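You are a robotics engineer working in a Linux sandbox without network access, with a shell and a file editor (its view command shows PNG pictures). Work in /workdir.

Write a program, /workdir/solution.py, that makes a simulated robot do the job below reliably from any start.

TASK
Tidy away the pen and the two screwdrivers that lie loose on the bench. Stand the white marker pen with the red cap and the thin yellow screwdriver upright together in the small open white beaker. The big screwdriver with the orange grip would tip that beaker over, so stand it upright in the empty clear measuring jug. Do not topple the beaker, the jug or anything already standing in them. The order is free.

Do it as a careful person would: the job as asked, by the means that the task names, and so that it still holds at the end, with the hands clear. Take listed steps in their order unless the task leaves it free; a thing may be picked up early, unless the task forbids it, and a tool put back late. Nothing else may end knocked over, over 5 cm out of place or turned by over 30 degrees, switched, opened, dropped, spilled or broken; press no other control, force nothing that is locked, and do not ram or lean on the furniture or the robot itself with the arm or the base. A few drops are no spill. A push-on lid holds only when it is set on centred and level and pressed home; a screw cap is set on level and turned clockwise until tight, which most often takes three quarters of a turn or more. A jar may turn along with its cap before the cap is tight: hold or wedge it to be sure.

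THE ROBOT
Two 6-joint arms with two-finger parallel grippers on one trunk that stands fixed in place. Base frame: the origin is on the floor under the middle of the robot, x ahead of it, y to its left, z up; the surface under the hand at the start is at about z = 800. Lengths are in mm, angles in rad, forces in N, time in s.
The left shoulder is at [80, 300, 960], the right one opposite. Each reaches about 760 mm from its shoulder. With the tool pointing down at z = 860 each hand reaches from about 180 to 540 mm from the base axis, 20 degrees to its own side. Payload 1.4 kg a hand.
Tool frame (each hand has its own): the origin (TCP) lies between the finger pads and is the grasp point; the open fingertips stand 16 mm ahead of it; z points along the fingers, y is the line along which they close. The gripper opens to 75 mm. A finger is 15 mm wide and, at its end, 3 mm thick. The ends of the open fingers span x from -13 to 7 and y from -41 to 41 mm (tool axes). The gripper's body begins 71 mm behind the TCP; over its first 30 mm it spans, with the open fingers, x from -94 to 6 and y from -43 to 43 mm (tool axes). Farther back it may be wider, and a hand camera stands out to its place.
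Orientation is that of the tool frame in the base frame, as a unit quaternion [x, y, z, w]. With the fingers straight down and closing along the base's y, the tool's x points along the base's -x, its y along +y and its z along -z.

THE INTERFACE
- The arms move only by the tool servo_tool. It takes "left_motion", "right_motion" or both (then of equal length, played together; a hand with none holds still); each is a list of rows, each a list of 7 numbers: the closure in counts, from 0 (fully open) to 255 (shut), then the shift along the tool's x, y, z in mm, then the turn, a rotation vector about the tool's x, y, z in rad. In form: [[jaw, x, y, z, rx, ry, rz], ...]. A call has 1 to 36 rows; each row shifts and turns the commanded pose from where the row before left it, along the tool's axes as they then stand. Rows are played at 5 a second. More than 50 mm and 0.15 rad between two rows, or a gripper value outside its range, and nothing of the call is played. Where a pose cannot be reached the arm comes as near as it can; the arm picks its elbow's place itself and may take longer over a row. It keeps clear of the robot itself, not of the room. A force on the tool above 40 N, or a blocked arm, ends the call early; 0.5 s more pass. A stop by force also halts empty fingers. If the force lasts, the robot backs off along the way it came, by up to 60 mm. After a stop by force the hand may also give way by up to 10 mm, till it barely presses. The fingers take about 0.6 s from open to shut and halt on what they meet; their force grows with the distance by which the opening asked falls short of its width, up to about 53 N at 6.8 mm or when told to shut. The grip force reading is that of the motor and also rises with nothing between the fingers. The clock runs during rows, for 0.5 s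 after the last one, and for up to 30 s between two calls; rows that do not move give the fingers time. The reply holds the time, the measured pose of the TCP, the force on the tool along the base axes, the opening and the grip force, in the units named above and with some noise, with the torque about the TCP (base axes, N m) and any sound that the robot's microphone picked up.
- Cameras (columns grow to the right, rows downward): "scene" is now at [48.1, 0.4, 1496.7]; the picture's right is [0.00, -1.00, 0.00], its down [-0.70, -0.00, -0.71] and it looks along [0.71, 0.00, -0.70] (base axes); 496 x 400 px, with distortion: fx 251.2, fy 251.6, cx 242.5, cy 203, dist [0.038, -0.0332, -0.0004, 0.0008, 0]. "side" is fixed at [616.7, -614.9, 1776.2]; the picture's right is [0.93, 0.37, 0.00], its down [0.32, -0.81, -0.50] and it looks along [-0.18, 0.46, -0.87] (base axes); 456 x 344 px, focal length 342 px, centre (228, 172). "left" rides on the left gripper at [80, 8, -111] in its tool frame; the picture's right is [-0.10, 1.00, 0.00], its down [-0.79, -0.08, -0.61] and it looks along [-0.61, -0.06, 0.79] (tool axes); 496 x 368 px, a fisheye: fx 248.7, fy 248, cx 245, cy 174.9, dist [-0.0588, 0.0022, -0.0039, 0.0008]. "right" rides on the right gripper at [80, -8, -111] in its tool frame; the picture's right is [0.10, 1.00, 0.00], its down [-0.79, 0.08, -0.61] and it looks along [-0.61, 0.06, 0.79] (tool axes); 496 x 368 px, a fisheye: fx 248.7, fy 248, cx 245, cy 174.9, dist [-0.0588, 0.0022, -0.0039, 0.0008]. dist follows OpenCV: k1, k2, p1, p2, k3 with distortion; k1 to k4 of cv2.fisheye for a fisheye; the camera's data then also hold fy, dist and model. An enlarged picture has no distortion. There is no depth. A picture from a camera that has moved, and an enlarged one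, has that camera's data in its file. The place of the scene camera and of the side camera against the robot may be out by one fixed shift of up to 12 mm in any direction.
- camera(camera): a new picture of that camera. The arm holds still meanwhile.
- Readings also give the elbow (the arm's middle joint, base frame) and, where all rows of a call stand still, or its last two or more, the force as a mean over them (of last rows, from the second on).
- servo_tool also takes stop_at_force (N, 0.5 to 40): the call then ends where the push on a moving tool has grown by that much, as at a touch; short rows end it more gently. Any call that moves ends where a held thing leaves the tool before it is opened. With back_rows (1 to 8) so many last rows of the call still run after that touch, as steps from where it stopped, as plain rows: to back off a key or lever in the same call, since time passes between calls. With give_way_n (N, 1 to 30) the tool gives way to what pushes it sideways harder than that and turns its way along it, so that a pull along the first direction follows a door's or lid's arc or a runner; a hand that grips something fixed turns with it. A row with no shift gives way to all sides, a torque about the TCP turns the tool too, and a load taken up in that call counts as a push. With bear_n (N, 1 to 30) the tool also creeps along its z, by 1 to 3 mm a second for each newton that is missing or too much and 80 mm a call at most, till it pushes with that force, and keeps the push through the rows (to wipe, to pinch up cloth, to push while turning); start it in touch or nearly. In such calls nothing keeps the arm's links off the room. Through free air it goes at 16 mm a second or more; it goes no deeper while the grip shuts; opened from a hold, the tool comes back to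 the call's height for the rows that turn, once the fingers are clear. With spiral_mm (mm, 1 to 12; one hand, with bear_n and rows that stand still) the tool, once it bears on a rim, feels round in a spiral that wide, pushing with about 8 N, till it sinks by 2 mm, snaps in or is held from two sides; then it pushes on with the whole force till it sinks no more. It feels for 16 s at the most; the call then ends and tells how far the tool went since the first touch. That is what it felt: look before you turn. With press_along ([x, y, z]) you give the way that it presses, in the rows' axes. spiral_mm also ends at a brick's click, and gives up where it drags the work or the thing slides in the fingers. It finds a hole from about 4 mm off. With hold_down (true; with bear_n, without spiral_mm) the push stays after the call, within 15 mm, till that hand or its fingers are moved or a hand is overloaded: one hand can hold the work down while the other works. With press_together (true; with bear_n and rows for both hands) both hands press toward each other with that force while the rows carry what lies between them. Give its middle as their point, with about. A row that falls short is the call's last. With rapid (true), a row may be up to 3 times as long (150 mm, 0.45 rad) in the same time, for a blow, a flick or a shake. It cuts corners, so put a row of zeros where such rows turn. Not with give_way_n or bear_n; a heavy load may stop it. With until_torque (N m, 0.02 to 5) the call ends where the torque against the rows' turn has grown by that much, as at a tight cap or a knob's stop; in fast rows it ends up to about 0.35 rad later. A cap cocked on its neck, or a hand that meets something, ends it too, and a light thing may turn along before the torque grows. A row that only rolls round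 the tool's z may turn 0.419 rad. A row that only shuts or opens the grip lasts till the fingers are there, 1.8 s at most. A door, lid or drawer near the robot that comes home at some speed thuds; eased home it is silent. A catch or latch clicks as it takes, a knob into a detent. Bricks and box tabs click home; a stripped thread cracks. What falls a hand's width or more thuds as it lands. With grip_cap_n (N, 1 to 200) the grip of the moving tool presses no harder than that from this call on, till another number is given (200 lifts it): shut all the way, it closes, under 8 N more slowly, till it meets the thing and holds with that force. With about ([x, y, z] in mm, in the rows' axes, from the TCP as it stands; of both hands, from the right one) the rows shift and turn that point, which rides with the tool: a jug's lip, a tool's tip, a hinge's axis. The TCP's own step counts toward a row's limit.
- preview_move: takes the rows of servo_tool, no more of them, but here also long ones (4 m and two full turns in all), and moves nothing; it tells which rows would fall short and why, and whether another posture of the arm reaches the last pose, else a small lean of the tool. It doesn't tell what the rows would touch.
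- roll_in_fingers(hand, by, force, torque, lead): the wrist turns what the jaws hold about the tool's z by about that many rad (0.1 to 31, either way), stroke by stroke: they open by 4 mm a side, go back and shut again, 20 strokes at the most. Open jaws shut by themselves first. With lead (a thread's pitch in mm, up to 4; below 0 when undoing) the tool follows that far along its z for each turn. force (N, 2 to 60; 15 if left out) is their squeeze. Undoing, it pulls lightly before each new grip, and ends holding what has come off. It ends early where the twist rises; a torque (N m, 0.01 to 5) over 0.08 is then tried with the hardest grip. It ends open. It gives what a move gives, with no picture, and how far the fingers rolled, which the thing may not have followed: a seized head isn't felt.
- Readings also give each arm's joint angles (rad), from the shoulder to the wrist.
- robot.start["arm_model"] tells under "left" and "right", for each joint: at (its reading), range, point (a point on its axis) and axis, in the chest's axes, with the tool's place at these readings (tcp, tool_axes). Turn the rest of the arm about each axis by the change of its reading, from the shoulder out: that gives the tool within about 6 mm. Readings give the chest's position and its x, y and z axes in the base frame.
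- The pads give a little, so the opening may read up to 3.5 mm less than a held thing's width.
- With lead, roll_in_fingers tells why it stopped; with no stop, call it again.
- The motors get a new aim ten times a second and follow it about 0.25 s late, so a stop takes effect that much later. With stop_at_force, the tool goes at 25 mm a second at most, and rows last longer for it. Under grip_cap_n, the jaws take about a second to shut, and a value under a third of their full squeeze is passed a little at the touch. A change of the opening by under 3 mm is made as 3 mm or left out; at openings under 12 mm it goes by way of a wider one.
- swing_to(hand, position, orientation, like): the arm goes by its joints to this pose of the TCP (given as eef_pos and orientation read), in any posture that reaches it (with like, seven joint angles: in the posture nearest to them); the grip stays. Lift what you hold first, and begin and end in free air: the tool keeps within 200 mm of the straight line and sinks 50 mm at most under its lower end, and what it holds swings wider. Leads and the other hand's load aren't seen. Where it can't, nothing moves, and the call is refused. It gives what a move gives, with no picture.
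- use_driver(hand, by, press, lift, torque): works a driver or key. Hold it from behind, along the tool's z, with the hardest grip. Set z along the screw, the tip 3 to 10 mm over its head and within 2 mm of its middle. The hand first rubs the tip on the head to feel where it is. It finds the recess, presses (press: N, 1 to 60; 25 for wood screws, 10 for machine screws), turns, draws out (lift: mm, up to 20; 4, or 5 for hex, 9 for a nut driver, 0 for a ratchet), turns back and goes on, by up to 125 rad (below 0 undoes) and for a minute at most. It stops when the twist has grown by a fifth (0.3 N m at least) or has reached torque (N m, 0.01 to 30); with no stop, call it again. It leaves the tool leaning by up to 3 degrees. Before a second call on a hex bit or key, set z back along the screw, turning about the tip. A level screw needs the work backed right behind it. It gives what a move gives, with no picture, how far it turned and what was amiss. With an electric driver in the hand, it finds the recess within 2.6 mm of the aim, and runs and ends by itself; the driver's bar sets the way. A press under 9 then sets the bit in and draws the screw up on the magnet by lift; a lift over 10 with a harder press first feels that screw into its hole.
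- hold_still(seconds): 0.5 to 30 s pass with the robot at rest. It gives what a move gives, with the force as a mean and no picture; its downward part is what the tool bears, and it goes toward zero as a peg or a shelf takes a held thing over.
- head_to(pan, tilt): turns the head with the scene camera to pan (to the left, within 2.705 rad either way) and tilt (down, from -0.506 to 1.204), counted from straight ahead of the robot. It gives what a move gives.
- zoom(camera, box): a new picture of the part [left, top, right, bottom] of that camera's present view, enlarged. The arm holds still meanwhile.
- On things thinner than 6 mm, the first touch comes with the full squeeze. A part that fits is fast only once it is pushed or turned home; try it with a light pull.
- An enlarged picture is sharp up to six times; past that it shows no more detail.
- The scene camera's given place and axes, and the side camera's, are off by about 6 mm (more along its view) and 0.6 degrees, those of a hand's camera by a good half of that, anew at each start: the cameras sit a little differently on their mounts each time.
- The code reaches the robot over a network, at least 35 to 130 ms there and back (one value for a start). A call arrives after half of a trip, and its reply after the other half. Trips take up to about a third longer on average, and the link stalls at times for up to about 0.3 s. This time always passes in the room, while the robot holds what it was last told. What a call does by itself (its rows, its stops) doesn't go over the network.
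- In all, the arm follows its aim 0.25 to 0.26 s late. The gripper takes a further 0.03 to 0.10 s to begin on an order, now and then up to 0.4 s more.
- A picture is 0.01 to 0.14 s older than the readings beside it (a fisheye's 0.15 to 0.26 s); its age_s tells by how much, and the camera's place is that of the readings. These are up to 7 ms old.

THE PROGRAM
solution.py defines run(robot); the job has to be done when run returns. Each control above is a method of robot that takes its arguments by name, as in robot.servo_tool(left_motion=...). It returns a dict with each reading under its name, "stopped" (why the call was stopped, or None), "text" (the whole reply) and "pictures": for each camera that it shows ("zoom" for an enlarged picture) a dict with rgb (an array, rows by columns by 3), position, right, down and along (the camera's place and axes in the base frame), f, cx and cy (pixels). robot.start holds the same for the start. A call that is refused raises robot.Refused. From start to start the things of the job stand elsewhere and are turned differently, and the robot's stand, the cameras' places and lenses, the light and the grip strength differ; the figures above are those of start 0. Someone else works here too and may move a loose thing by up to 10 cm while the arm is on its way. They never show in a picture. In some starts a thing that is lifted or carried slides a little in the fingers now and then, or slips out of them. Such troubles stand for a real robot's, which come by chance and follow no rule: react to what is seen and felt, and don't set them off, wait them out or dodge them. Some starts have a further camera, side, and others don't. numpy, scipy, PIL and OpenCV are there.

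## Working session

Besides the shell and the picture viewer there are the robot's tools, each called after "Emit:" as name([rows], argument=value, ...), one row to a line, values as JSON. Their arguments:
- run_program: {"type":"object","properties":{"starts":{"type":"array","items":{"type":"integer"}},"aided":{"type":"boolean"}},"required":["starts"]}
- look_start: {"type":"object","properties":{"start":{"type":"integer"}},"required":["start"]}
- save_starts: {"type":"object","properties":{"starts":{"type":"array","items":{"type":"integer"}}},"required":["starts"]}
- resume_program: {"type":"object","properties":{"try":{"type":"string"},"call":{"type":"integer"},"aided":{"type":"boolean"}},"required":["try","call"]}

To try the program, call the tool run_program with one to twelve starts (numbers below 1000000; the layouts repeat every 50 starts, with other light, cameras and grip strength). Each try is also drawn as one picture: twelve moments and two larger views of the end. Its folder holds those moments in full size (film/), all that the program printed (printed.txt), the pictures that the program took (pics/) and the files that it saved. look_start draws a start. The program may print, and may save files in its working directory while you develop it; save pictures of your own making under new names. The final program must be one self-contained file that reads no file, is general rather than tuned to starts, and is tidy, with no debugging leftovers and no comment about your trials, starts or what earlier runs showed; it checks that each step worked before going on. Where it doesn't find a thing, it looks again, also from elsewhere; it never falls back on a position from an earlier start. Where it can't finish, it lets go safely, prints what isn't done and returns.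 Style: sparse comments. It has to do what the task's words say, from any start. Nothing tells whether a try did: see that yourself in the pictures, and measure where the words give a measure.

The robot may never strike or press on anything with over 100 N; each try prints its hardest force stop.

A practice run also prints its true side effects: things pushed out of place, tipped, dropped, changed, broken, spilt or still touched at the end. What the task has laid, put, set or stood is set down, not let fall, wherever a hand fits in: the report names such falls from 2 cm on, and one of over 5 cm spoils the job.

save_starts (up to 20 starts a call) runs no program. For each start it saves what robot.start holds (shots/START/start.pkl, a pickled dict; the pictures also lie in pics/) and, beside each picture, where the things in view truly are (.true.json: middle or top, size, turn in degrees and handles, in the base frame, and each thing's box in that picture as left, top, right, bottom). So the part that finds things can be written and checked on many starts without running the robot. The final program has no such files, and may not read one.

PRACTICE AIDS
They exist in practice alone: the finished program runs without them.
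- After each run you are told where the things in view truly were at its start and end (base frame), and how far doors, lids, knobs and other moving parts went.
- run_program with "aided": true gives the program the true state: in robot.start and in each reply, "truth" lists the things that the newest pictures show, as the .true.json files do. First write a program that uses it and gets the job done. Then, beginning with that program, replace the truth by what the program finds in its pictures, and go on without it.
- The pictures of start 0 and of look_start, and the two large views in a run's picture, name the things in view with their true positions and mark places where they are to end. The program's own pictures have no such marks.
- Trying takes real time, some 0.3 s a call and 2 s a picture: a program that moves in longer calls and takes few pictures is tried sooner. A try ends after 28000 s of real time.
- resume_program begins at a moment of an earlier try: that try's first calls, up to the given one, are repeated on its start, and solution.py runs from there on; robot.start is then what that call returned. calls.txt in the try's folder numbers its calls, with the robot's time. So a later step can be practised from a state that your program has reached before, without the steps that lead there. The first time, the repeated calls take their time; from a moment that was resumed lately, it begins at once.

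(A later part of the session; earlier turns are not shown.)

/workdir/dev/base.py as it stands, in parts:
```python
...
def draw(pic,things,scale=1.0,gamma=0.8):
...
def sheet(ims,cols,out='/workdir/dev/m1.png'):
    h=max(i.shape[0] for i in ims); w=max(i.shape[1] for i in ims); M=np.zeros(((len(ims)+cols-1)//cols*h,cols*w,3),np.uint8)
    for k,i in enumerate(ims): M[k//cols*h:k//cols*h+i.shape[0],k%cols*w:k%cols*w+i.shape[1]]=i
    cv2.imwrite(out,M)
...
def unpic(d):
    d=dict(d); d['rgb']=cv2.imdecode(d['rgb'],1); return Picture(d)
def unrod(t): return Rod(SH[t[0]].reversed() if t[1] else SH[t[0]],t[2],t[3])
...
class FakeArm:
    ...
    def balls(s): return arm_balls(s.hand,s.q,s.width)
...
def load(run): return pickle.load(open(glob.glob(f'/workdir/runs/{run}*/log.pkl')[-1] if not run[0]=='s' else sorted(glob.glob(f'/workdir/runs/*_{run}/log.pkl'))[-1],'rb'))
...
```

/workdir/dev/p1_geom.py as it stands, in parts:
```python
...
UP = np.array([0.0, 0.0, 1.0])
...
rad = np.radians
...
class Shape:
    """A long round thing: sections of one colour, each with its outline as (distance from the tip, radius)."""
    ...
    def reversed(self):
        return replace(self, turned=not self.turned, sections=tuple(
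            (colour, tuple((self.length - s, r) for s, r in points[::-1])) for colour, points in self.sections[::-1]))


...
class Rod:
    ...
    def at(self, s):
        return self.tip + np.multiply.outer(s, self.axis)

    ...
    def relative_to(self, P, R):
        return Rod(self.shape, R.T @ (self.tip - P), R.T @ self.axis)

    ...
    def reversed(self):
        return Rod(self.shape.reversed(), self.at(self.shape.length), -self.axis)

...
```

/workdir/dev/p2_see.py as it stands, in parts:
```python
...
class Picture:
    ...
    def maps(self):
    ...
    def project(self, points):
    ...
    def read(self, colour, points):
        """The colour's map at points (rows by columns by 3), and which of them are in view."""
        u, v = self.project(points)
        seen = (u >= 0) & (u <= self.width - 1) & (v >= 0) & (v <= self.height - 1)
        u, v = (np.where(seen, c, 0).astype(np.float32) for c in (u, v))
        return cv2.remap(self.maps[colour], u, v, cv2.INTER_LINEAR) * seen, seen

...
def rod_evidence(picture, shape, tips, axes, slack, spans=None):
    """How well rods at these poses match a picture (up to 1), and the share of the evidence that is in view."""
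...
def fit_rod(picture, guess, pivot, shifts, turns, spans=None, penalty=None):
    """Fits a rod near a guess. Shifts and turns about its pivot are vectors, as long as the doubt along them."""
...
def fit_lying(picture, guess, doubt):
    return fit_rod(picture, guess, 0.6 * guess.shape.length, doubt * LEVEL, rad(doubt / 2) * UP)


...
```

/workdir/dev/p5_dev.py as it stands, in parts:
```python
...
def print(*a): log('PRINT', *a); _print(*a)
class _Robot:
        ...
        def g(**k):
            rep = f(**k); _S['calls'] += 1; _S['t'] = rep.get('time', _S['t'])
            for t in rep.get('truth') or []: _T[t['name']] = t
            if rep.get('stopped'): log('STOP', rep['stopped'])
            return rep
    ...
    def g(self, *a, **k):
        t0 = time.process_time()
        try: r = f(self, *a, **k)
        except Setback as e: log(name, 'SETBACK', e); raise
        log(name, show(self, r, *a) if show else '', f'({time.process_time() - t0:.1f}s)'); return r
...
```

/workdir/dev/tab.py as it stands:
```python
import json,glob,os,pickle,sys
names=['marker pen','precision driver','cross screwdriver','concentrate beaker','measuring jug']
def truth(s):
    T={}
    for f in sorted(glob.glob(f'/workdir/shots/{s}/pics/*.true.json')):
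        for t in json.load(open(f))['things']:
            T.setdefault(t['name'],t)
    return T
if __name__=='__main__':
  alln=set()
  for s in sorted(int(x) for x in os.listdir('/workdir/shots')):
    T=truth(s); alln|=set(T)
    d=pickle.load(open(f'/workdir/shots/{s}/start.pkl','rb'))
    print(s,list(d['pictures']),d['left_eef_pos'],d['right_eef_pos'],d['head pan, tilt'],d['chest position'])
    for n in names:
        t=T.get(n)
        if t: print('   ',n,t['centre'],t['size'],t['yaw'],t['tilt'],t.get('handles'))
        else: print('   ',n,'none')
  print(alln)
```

View /workdir/dev/m1.png

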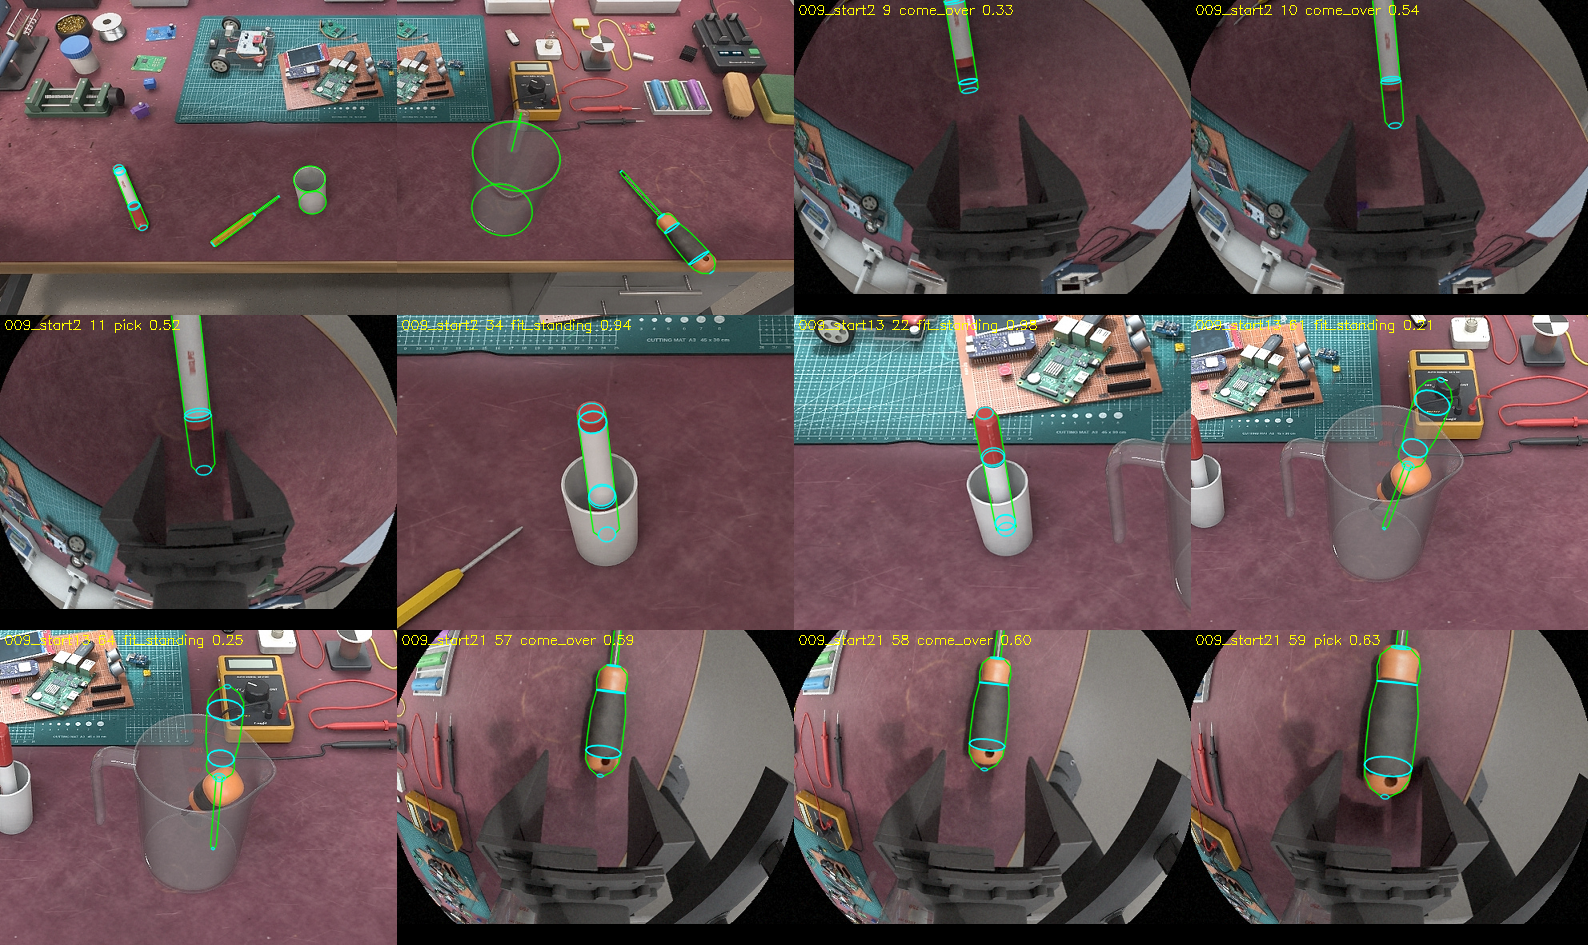

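```bash
cd /workdir/dev; cat > t6.py <<'EOF'
exec(open('/workdir/dev/base.py').read())
N={'marker pen': 'marker pen', 'thin screwdriver': 'precision driver', 'big screwdriver': 'cross screwdriver'}
for run in ('009_start13','009_start2','009_start21'):
    L=load(run)
    for i,e in enumerate(L):
        if e['tag'] in('see_over_vessel',) and 'fit' in e:
            r=unrod(e['fit']); t=e['truth'][N[r.shape.name]]; g=unrod(e['guess'])
            print(run,i,r.shape.name,'fit lean',np.degrees(np.arccos(r.axis[2])).round(1),'az',np.degrees(np.arctan2(r.axis[1],r.axis[0])).round(),'guess',np.degrees(np.arccos(g.axis[2])).round(1),np.degrees(np.arctan2(g.axis[1],g.axis[0])).round(),'true yaw',t['yaw'],'tilt',t['tilt'],t['foot_top_z'],t['size'])
L=load('009_start21')
for i in (59,69):
    e=L[i]; P,R,w=e['arms']['right']; r=unrod(e['fit']).relative_to(P,R); print(r.pinch,r.at(r.pinch),w)
import json
print(L[59]['truth']['measuring jug'])
EOF
python t6.py; cat > t7.py <<'EOF'
exec(open('/workdir/dev/base.py').read())
ims=[]
for run,idx in (('009_start21',[59,46]),('009_start13',[54,51])):
  L=load(run)
  for i in idx:
    e=L[i]; p=unpic(e['pic']); r=unrod(e['fit'])
    u,v=p.project(r.balls()[0]); c=(int(u.mean()),int(v.mean())); 
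    def crop(im): return cv2.resize(cv2.getRectSubPix(im,(110,230),(c[0],max(c[1],115))),None,fx=2.2,fy=2.2,interpolation=cv2.INTER_CUBIC)
    ims+=[crop(draw(p,[])),crop(draw(p,[r])),crop((np.dstack([p.maps['steel'],p.maps['black'],p.maps['orange']])*255).astype(np.uint8))]
sheet(ims,6)
EOF
python t7.py
```

```text
009_start13 15 marker pen fit lean 8.5 az -56.0 guess 7.6 -50.0 true yaw -59.0 tilt 82 [889.0, 1025.0] [135.0, 20.0, 18.0]
009_start13 18 marker pen fit lean 6.5 az -62.0 guess 6.4 -60.0 true yaw -64.0 tilt 84 [887.0, 1023.0] [135.0, 20.0, 18.0]
009_start13 51 big screwdriver fit lean 12.3 az 23.0 guess 8.9 32.0 true yaw -127.0 tilt 83 [965.0, 1174.0] [204.0, 34.0, 31.0]
009_start13 54 big screwdriver fit lean 8.1 az -4.0 guess 8.4 0.0 true yaw -135.0 tilt 87 [962.0, 1169.0] [204.0, 34.0, 31.0]
009_start2 27 marker pen fit lean 12.4 az -58.0 guess 7.8 -55.0 true yaw 118.0 tilt 79 [881.0, 1018.0] [135.0, 20.0, 18.0]
009_start2 30 marker pen fit lean 6.0 az -97.0 guess 6.3 -91.0 true yaw 73.0 tilt 85 [880.0, 1017.0] [135.0, 20.0, 18.0]
009_start2 76 big screwdriver fit lean 9.9 az -8.0 guess 8.1 1.0 true yaw -165.0 tilt 83 [955.0, 1164.0] [204.0, 34.0, 31.0]
009_start2 79 big screwdriver fit lean 9.0 az 25.0 guess 8.7 28.0 true yaw -128.0 tilt 81 [948.0, 1156.0] [204.0, 34.0, 31.0]
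009_start21 15 marker pen fit lean 13.6 az -55.0 guess 7.7 -53.0 true yaw 117.0 tilt 79 [884.0, 1021.0] [135.0, 20.0, 18.0]
009_start21 18 marker pen fit lean 7.1 az -58.0 guess 7.8 -53.0 true yaw 111.0 tilt 85 [883.0, 1019.0] [135.0, 20.0, 18.0]
176.31794595079347 [0.  0.7 0.4] 63.2
174.73123031397415 [ 0.  -1.   0.4] 62.8
{'name': 'measuring jug', 'centre': [495.0, -126.0, 872.0], 'size': [173.0, 120.0, 145.0], 'yaw': -4.0, 'tilt': 0, 'foot_top_z': [800.0, 945.0], 'handles': [[575.0, -131.0, 880.0]]}
```

View /workdir/dev/m1.png

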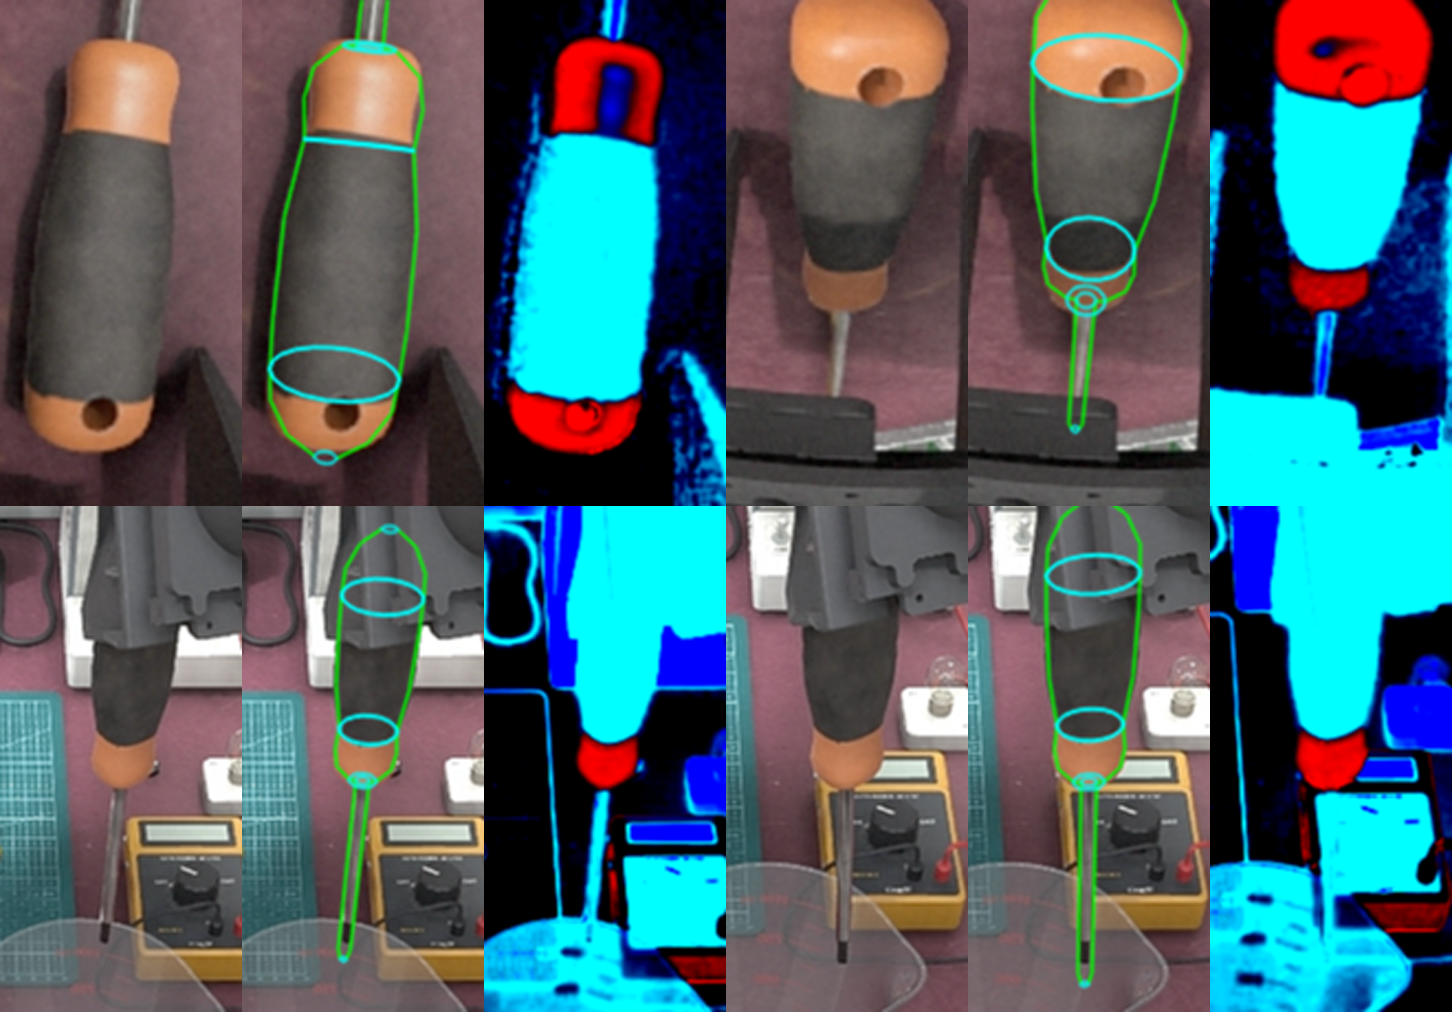

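```bash
cd /workdir/dev; cat > t8.py <<'EOF'
exec(open('/workdir/dev/base.py').read())
data=[]
for run in ('009_start13','009_start2','009_start21'):
    L=load(run); n=0
    for i,e in enumerate(L):
        if 'fit' in e and e['fit'][0]=='big screwdriver' and e['q']>0.52 and e['tag'] in('come_over','pick','find_lying'):
            key=(run,e['tag'],tuple(np.round(e['fit'][2]/25)))
            if key in [d[0] for d in data]: continue
            r=unrod(e['fit']); data.append((key,unpic(e['pic']),r.reversed() if r.shape.turned else r))
print(len(data))
def mk(p): return Shape('b',(("steel",((0,1.5),(6,3),(p[0],3))),("orange",((p[0],7),(p[0]+3,p[1]),(107,p[2]),(p[3],p[4]))),("black",((p[3],p[4]),(140,p[5]),(165,p[6]),(p[7],p[8]))),("orange",((p[7],p[8]),(190,p[9]),(p[11]-5,p[10]),(p[11],5)))),170,'jug')
p=np.array([97,10.8,12.4,121,11.8,15,16.3,178,16.3,15.7,12,204.])
def refit(p):
    sh=mk(p); out=[fit_rod(pic,Rod(sh,r.tip,r.axis),140,np.diag([2,2,2.]),rad(1)*UP) for _,pic,r in data]; return [o[0] for o in out],np.array([o[1] for o in out])
print('old',np.array([fit_lying(pic,r,3)[1] for _,pic,r in data]).round(2).tolist())
for it in range(2):
    rods,q=refit(p); print(q.round(2).tolist())
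    def sc(p):
        sh=mk(p); return np.mean([(lambda a:a[0][0]/a[1][0])(rod_evidence(d[1],sh,r.tip[None],r.axis[None],1.2)) for d,r in zip(data,rods)])
    for k in range(len(p)):
        c=[p+np.eye(len(p))[k]*d for d in np.arange(-2,2.1,.25)]; p=max(c,key=sc)
    print(p.round(2).tolist(),sc(p))
EOF
python t8.py
```

```text
23
old [0.89, 0.89, 0.68, 0.71, 0.68, 0.76, 0.64, 0.75, 0.62, 0.62, 0.65, 0.71, 0.63, 0.63, 0.69, 0.61, 0.63, 0.59, 0.63, 0.67, 0.6, 0.64, 0.69]
[0.89, 0.89, 0.7, 0.73, 0.76, 0.8, 0.67, 0.75, 0.67, 0.66, 0.68, 0.74, 0.66, 0.66, 0.69, 0.71, 0.62, 0.6, 0.71, 0.68, 0.63, 0.73, 0.69]
[97.5, 11.3, 12.4, 120.25, 12.05, 16.0, 16.55, 179.25, 16.3, 16.2, 12.75, 202.0] 0.5856880715024743
[0.92, 0.92, 0.75, 0.79, 0.82, 0.84, 0.73, 0.82, 0.73, 0.68, 0.73, 0.79, 0.65, 0.65, 0.75, 0.68, 0.67, 0.65, 0.73, 0.7, 0.66, 0.75, 0.71]
[97.5, 11.55, 12.4, 120.25, 11.8, 16.25, 16.55, 180.0, 16.55, 16.2, 13.5, 200.0] 0.6377320639891082
```

```bash
cd /workdir/dev; ls; wc -l p*.py; cat build.sh; cat p1_geom.py
```

```text
base.py
build.sh
col.py
exp2.py
feas.py
jug.py
lib.py
ls.py
m1.png
m2.png
mont.py
p1_geom.py
p2_see.py
p3_plan.py
p4_aided.py
p4_job.py
p5_dev.py
plan_test.py
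rep.sh
sh.py
strip.py
t1.py
t2.py
t3.py
t4.py
t5.py
t6.py
t7.py
t8.py
tab.py
tmp
v2.py
  373 p1_geom.py
  307 p2_see.py
  292 p3_plan.py
  126 p4_aided.py
  381 p4_job.py
   71 p5_dev.py
   27 plan_test.py
 1577 total
#!/bin/bash
cd /workdir/dev
if [ "$1" = final ]; then cat p1_geom.py p2_see.py p3_plan.py p4_job.py > ../solution.py; else cat p1_geom.py p2_see.py p3_plan.py p4_job.py p5_dev.py > ../solution.py; fi
python -m py_compile ../solution.py && python -m pyflakes ../solution.py 2>/dev/null; wc -l ../solution.py
"""Stand a marker pen and a thin screwdriver in a beaker, and a big screwdriver in a jug."""
from contextlib import suppress
from dataclasses import dataclass, replace
from functools import cached_property

import cv2
import numpy as np
from scipy import ndimage
from scipy.spatial.transform import Rotation

BENCH = 800.0
UP = np.array([0.0, 0.0, 1.0])
LEVEL = np.eye(3)[:2]
SIDE = {"left": 1.0, "right": -1.0}
OTHER = {"left": "right", "right": "left"}
rad = np.radians


class Setback(Exception):
    """A step did not work out; the job may be taken up again after a fresh look."""


def unit(v):
    v = np.asarray(v, float)
    return v / np.linalg.norm(v, axis=-1, keepdims=True)


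def level(angle):
    angle = np.asarray(angle, float)
    return np.stack([np.cos(angle), np.sin(angle), np.zeros_like(angle)], -1)


def turn(rotvec):
    return Rotation.from_rotvec(rotvec).as_matrix()


def turn_between(a, b):
    """The least rotation that takes direction a to direction b."""
    normal = np.cross(a, b)
    size = np.linalg.norm(normal)
    return turn(normal / max(size, 1e-9) * np.arctan2(size, a @ b))


def segment_distance(points, a, b):
    t = np.clip((points - a) @ (b - a) / ((b - a) @ (b - a)), 0, 1)
    return np.linalg.norm(points - a - t[..., None] * (b - a), axis=-1)


# ---------------------------------------------------------------- the things

COLOUR_WEIGHT = {"red": 1.0, "yellow": 1.0, "orange": 1.0, "white": 0.7, "black": 0.5, "steel": 0.45}


@dataclass(frozen=True)
class Shape:
    """A long round thing: sections of one colour, each with its outline as (distance from the tip, radius)."""
    name: str
    sections: tuple
    grip: float  # where it is held, from the end that goes down
    goes_in: str
    either_end: bool = False
    turned: bool = False

    @cached_property
    def outline(self):
        return np.array([point for _, points in self.sections for point in points], float)

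    @property
    def length(self):
        return self.outline[-1, 0]

    @property
    def radius(self):
        return self.outline[:, 1].max()

    @property
    def patch(self):
        """The colour that is easiest to find, and where its middle lies."""
        colour, outline = max(self.sections, key=lambda s: (s[1][-1][0] - s[1][0][0]) * COLOUR_WEIGHT[s[0]] ** 3)
        return colour, (outline[0][0] + outline[-1][0]) / 2

    def radius_at(self, s):
        return np.interp(s, *self.outline.T)

    def reversed(self):
        return replace(self, turned=not self.turned, sections=tuple(
            (colour, tuple((self.length - s, r) for s, r in points[::-1])) for colour, points in self.sections[::-1]))


PEN = Shape("marker pen", (("red", ((0, 7.3), (1, 8.3), (9, 8.3))),
                           ("white", ((9, 8.5), (86.5, 8.5))),
                           ("red", ((89, 9), (130, 9), (135, 6)))), 108, "beaker", either_end=True)
THIN = Shape("thin screwdriver", (("steel", ((0, 0.8), (7, 1.6), (50, 1.6))),
                                  ("yellow", ((50, 2.5), (58, 5.4), (127, 5.4), (129, 4)))), 105, "beaker")
BIG = Shape("big screwdriver", (("steel", ((0, 1.5), (6, 3), (97, 3))),
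                                ("orange", ((97, 6), (103, 12), (111, 13.5), (121, 12.5))),
                                ("black", ((121, 12.5), (140, 15.5), (165, 16.5), (178, 16.5))),
                                ("orange", ((178, 16.5), (188, 16), (198, 11), (204, 3)))), 174, "jug")
SHAPES = (PEN, THIN, BIG)


@dataclass
class Rod:
    shape: Shape
    tip: np.ndarray
    axis: np.ndarray  # from the tip toward the other end

    def at(self, s):
        return self.tip + np.multiply.outer(s, self.axis)

    def moved(self, P, R=np.eye(3)):
        return Rod(self.shape, P + R @ self.tip, R @ self.axis)

    def relative_to(self, P, R):
        return Rod(self.shape, R.T @ (self.tip - P), R.T @ self.axis)

    @property
    def pinch(self):
        """For a rod given in the tool frame: how far from its tip the fingers hold it."""
        return -self.tip[0] / self.axis[0]

    def reversed(self):
        return Rod(self.shape.reversed(), self.at(self.shape.length), -self.axis)

    def balls(self):
        s = np.linspace(2, self.shape.length - 2, 18)
        return self.at(s), self.shape.radius_at(s)

    def distance(self, points):
        s = np.clip((points - self.tip) @ self.axis, 0, self.shape.length)
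        radius = np.maximum(self.shape.radius_at(s - 6), self.shape.radius_at(s + 6))
        return np.linalg.norm(points - self.at(s), axis=-1) - radius


@dataclass
class Vessel:
    name: str
    colour: str
    height: float
    foot_radius: float
    rim_radius: float
    floor: float
    wall: float
    foot: np.ndarray = None
    handle: np.ndarray = None  # level direction of the handle; the spout is opposite

    @property
    def rim(self):
        return self.foot + self.height * UP

    @property
    def depth(self):
        return self.height - self.floor

    def moved(self, by):
        return replace(self, foot=self.foot + by)

    def radius_at(self, z):
        return np.interp(z - BENCH, [0, self.height], [self.foot_radius, self.rim_radius])

    def corners(self):
        ring = self.rim_radius * level(np.arange(8) * np.pi / 4)
        return np.vstack([self.foot + ring, self.rim + ring])

    def holds(self, rod):
        return rod.axis[2] > 0.7 and self.distance(rod.tip[None])[0] < 0

    def room(self, points):
        """Distance of points from the inner wall; unlimited above the rim."""
        free = self.radius_at(points[:, 2]) - self.wall - np.hypot(*(points - self.foot)[:, :2].T)
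        return free + np.maximum(points[:, 2] - self.rim[2], 0) * 2

    def distance(self, points):
        out = np.hypot(*(points - self.foot)[:, :2].T) - self.radius_at(points[:, 2])
        over = points[:, 2] - self.rim[2]
        d = np.hypot(np.maximum(out, 0), np.maximum(over, 0)) + np.minimum(np.maximum(out, over), 0)
        if self.handle is not None:
            knee = self.rim + 94 * self.handle - 18 * UP
            for a, b in ((knee - 40 * self.handle, knee), (knee, knee - 95 * UP),
                         (self.rim - 8 * UP, self.rim - 8 * UP - 66 * self.handle)):
                d = np.minimum(d, segment_distance(points, a, b) - 9)
        return d


BEAKER = Vessel("beaker", "white", 68, 22, 24, floor=3, wall=2)
JUG = Vessel("jug", "haze", 145, 49, 60, floor=3, wall=9)


# ---------------------------------------------------------------- the arm

BASE = np.array([60.0, 300.0, 960.0])  # of the left arm; the right one is its mirror image
SHOULDER, UPPER_ARM, FOREARM, ELBOW_BEND, WRIST_LINK = 20.0, 264.0, 252.3, 0.2402, 73.9
WRIST_TO_TCP = np.array([44.0, 0.0, 166.3])
JOINT_MIN = np.array([-2.58, -1.53, 0.40, -1.535, 0.035, -2.059])
JOINT_MAX = np.array([3.01, 2.05, 3.05, 1.535, 3.106, 2.059])
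PARKED = np.array([-1.1, 0.22, 1.43, 1.35, np.pi / 2, 0.0])
FULL_OPENING = 75.0


def mirror(hand):
    return np.diag([1.0, SIDE[hand], 1.0])


def forward(hand, q):
    """Tool position and axes for these joint angles, and balls that cover the arm's links."""
    out, across = level(-q[0]), level(np.pi / 2 - q[0])

    def pitched(angle):
        return np.sin(angle) * out + np.cos(angle) * UP

    elbow = BASE + SHOULDER * out + UPPER_ARM * pitched(q[1])
    knuckle = elbow + FOREARM * pitched(q[1] + q[2] - ELBOW_BEND)
    link, hinge = pitched(q[1:4].sum()), pitched(q[1:4].sum() - np.pi / 2)
    wrist = knuckle + WRIST_LINK * link
    z = np.sin(q[4]) * link - np.cos(q[4]) * across
    x = np.sin(q[5]) * np.cross(z, hinge) - np.cos(q[5]) * hinge
    R, M = np.c_[x, np.cross(z, x), z], mirror(hand)
    links = np.array([wrist + 45 * hinge, knuckle + 25 * hinge, knuckle]
                     + [knuckle + t * (elbow - knuckle) for t in (0.25, 0.5, 0.75, 1)])
    return M @ (wrist + R @ WRIST_TO_TCP), M @ R @ M, links @ M


def inverse(hand, P, R):
    """Joint angles (elbow up) for a tool pose, or None beyond the arm's length."""
    M = mirror(hand)
    R = M @ R @ M
    wrist = M @ P - R @ WRIST_TO_TCP - BASE
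    heading = np.arctan2(wrist[1], wrist[0])
    out, across = level(heading), level(heading + np.pi / 2)
    x, z = R[:, 0], R[:, 2]
    pitch = np.arctan2(z @ out, z[2]) % (2 * np.pi)
    r = wrist @ out - SHOULDER - WRIST_LINK * np.sin(pitch)
    h = wrist[2] - WRIST_LINK * np.cos(pitch)
    cosine = (r * r + h * h - UPPER_ARM ** 2 - FOREARM ** 2) / (2 * UPPER_ARM * FOREARM)
    if abs(cosine) > 1:
        return None
    bend = np.arccos(cosine)
    lift = np.arctan2(r, h) - np.arctan2(FOREARM * np.sin(bend), UPPER_ARM + FOREARM * cosine)
    hinge = np.sin(pitch) * UP - np.cos(pitch) * out
    return np.array([-heading, lift, bend + ELBOW_BEND, pitch - lift - bend - ELBOW_BEND,
                     np.arccos(np.clip(-z @ across, -1, 1)), np.arctan2(x @ np.cross(z, hinge), -x @ hinge)])


def joint_margin(q):
    return -1.0 if q is None else min((q - JOINT_MIN).min(), (JOINT_MAX - q).min())


def hand_balls(hand, opening):
    """Balls in the tool frame that cover the gripper, wider far from the TCP, where the pose is less sure."""
    outline = [(6, 16), (6, 2), (6, -15), (6, -35), (6, -55), (6, -71), (-7, 16), (-14, 8), (-22, 0), (-31, -9),
               (-41, -19), (-58, -37), (-73, -47), (-88, -57), (-98, -71), (-8, -5), (-20, -30), (-45, -60)]
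    balls = [(x, side * (opening / 2 + 1.5 + thick * (16 - z)), z, 1.5)
             for x, z in outline for side in (-1, 1) for thick in (0.07, 0.36)]
    balls += [(x, y, -88, 17) for x in (-86, -60, -34, -8) for y in (-34, 0, 34)]
    balls += [(-44, 0, -130, 32), (-44, 0, -166, 38), (83, 8 * SIDE[hand], -118, 18)]
    balls += [(x, 4 * SIDE[hand], -120, 9) for x in (10, 30, 50)]
    balls = np.array(balls)
    reach = np.linalg.norm(balls[:, :3], axis=1)
    return balls[:, :3], balls[:, 3] + np.clip(0.07 * (reach - 20), 0, 10)


def arm_balls(hand, q, opening):
    P, R, links = forward(hand, q)
    centres, radii = hand_balls(hand, opening)
    return np.vstack([P + centres @ R.T, links]), np.r_[radii, np.full(len(links), 48.0)]


def tool_axes(to_tip, ahead, slant):
    """Tool axes for holding a rod: the fingers point 'ahead', slanted toward its tip, the camera on the tip's side."""
    ahead = unit(ahead - (ahead @ to_tip) * to_tip)
    z = np.sin(slant) * to_tip + np.cos(slant) * ahead
    x = np.cos(slant) * to_tip - np.sin(slant) * ahead
    return np.c_[x, np.cross(z, x), z]


class Arm:
    """Moves one hand, and keeps track of the pose it was last told."""

    def __init__(self, robot, hand):
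        self.robot, self.hand = robot, hand
        self.take_reading(robot.start)
        self.aim = self.P, self.R
        self.opening = self.width
        self.held = None  # the rod in the fingers, in the tool frame
        self.droop = 4.0  # how much lower than it reads the hand is when it stands a rod up

    def take_reading(self, reply):
        self.P = np.array(reply[self.hand + "_eef_pos"], float)
        self.R = Rotation.from_quat(reply[self.hand + "_orientation"]).as_matrix()
        self.q = np.delete(np.array(reply[self.hand + "_joint angles"], float), 2)
        self.width = float(reply[self.hand + "_width"])

    def balls(self):
        return arm_balls(self.hand, self.q, self.width)

    def follow(self, poses):
        closure = float(np.clip(255 * (1 - self.opening / FULL_OPENING), 0, 255))
        for first in range(0, len(poses), 36):
            rows = []
            for P, R in poses[first:first + 36]:
                P0, R0 = self.aim
                rows.append([closure, *map(float, R0.T @ (P - P0)),
                             *map(float, Rotation.from_matrix(R0.T @ R).as_rotvec())])
                self.aim = P, R
            reply = self.robot.servo_tool(**{self.hand + "_motion": rows})
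            self.take_reading(reply)
            if reply["stopped"] or "out of reach" in reply["text"]:
                self.aim = self.P, self.R
                raise Setback(f"the {self.hand} arm was held up: {reply['stopped'] or 'out of reach'}")

    def glide(self, pose_at, step):
        """Follows pose_at(0..1) with a soft start and end, in rows of at most about 'step' mm."""
        probe = [pose_at(t) for t in np.linspace(0, 1, 13)]
        longest = max(max(np.linalg.norm(b[0] - a[0]), 330 * Rotation.from_matrix(a[1].T @ b[1]).magnitude())
                      for a, b in zip(probe, probe[1:]))
        n = int(np.ceil(12 * longest * np.pi / 2 / step)) or 1
        self.follow([pose_at((1 - np.cos(np.pi * k / n)) / 2) for k in range(1, n + 1)])

    def straight(self, P, R=None, step=25):
        P0, R0 = self.aim
        spin = np.zeros(3) if R is None else Rotation.from_matrix(R @ R0.T).as_rotvec()
        self.glide(lambda t: (P0 + t * (P - P0), turn(t * spin) @ R0), step)

    def shift(self, by, step=25):
        self.straight(self.aim[0] + by, step=step)

    def swing(self, q, step=40):
        q0 = inverse(self.hand, *self.aim)
        if q0 is None:
            self.straight(*forward(self.hand, self.q)[:2])
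            q0 = self.q
        self.glide(lambda t: forward(self.hand, q0 + t * (q - q0))[:2], step)

    def settle(self, P, within=1.2, axes=(1, 1, 1)):
        """The joints are soft and sticky: aims off until the reading is at P."""
        for _ in range(6):
            error = (P - self.P) * axes
            if np.linalg.norm(error) < within or np.linalg.norm(self.aim[0] + error - P) > 25:
                break
            self.shift(error)

    def descend(self, P, way=UP, stride=14):
        """Goes down the line through P until the arm stalls, or a little past P. Returns the height over P."""
        sunk, free = [], True
        for _ in range(45):
            height = self.P[2] - P[2]
            if height < -6 or (len(sunk) > 2 and sunk[-1] + sunk[-2] < 2.2):
                break
            step = np.clip(height - 7, 4, stride) if free else 4
            aside = P + height * way / way[2] - self.P
            self.shift(0.7 * free * aside - step * way / way[2], 12)
            sunk.append(height + P[2] - self.P[2])
            free = sunk[-1] > 0.5 * step
        return self.P[2] - P[2]

    def rest(self):
        self.follow([self.aim])

    def set_opening(self, opening):
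        self.opening = float(opening)
        self.follow([self.aim] * 4)

    def let_go(self, opening):
        self.set_opening(opening)
        self.held = None

    @property
    def loaded(self):
        return self.held is not None and self.width > 4

    @property
    def parked(self):
        return np.abs(self.q - PARKED).max() < 0.15
```

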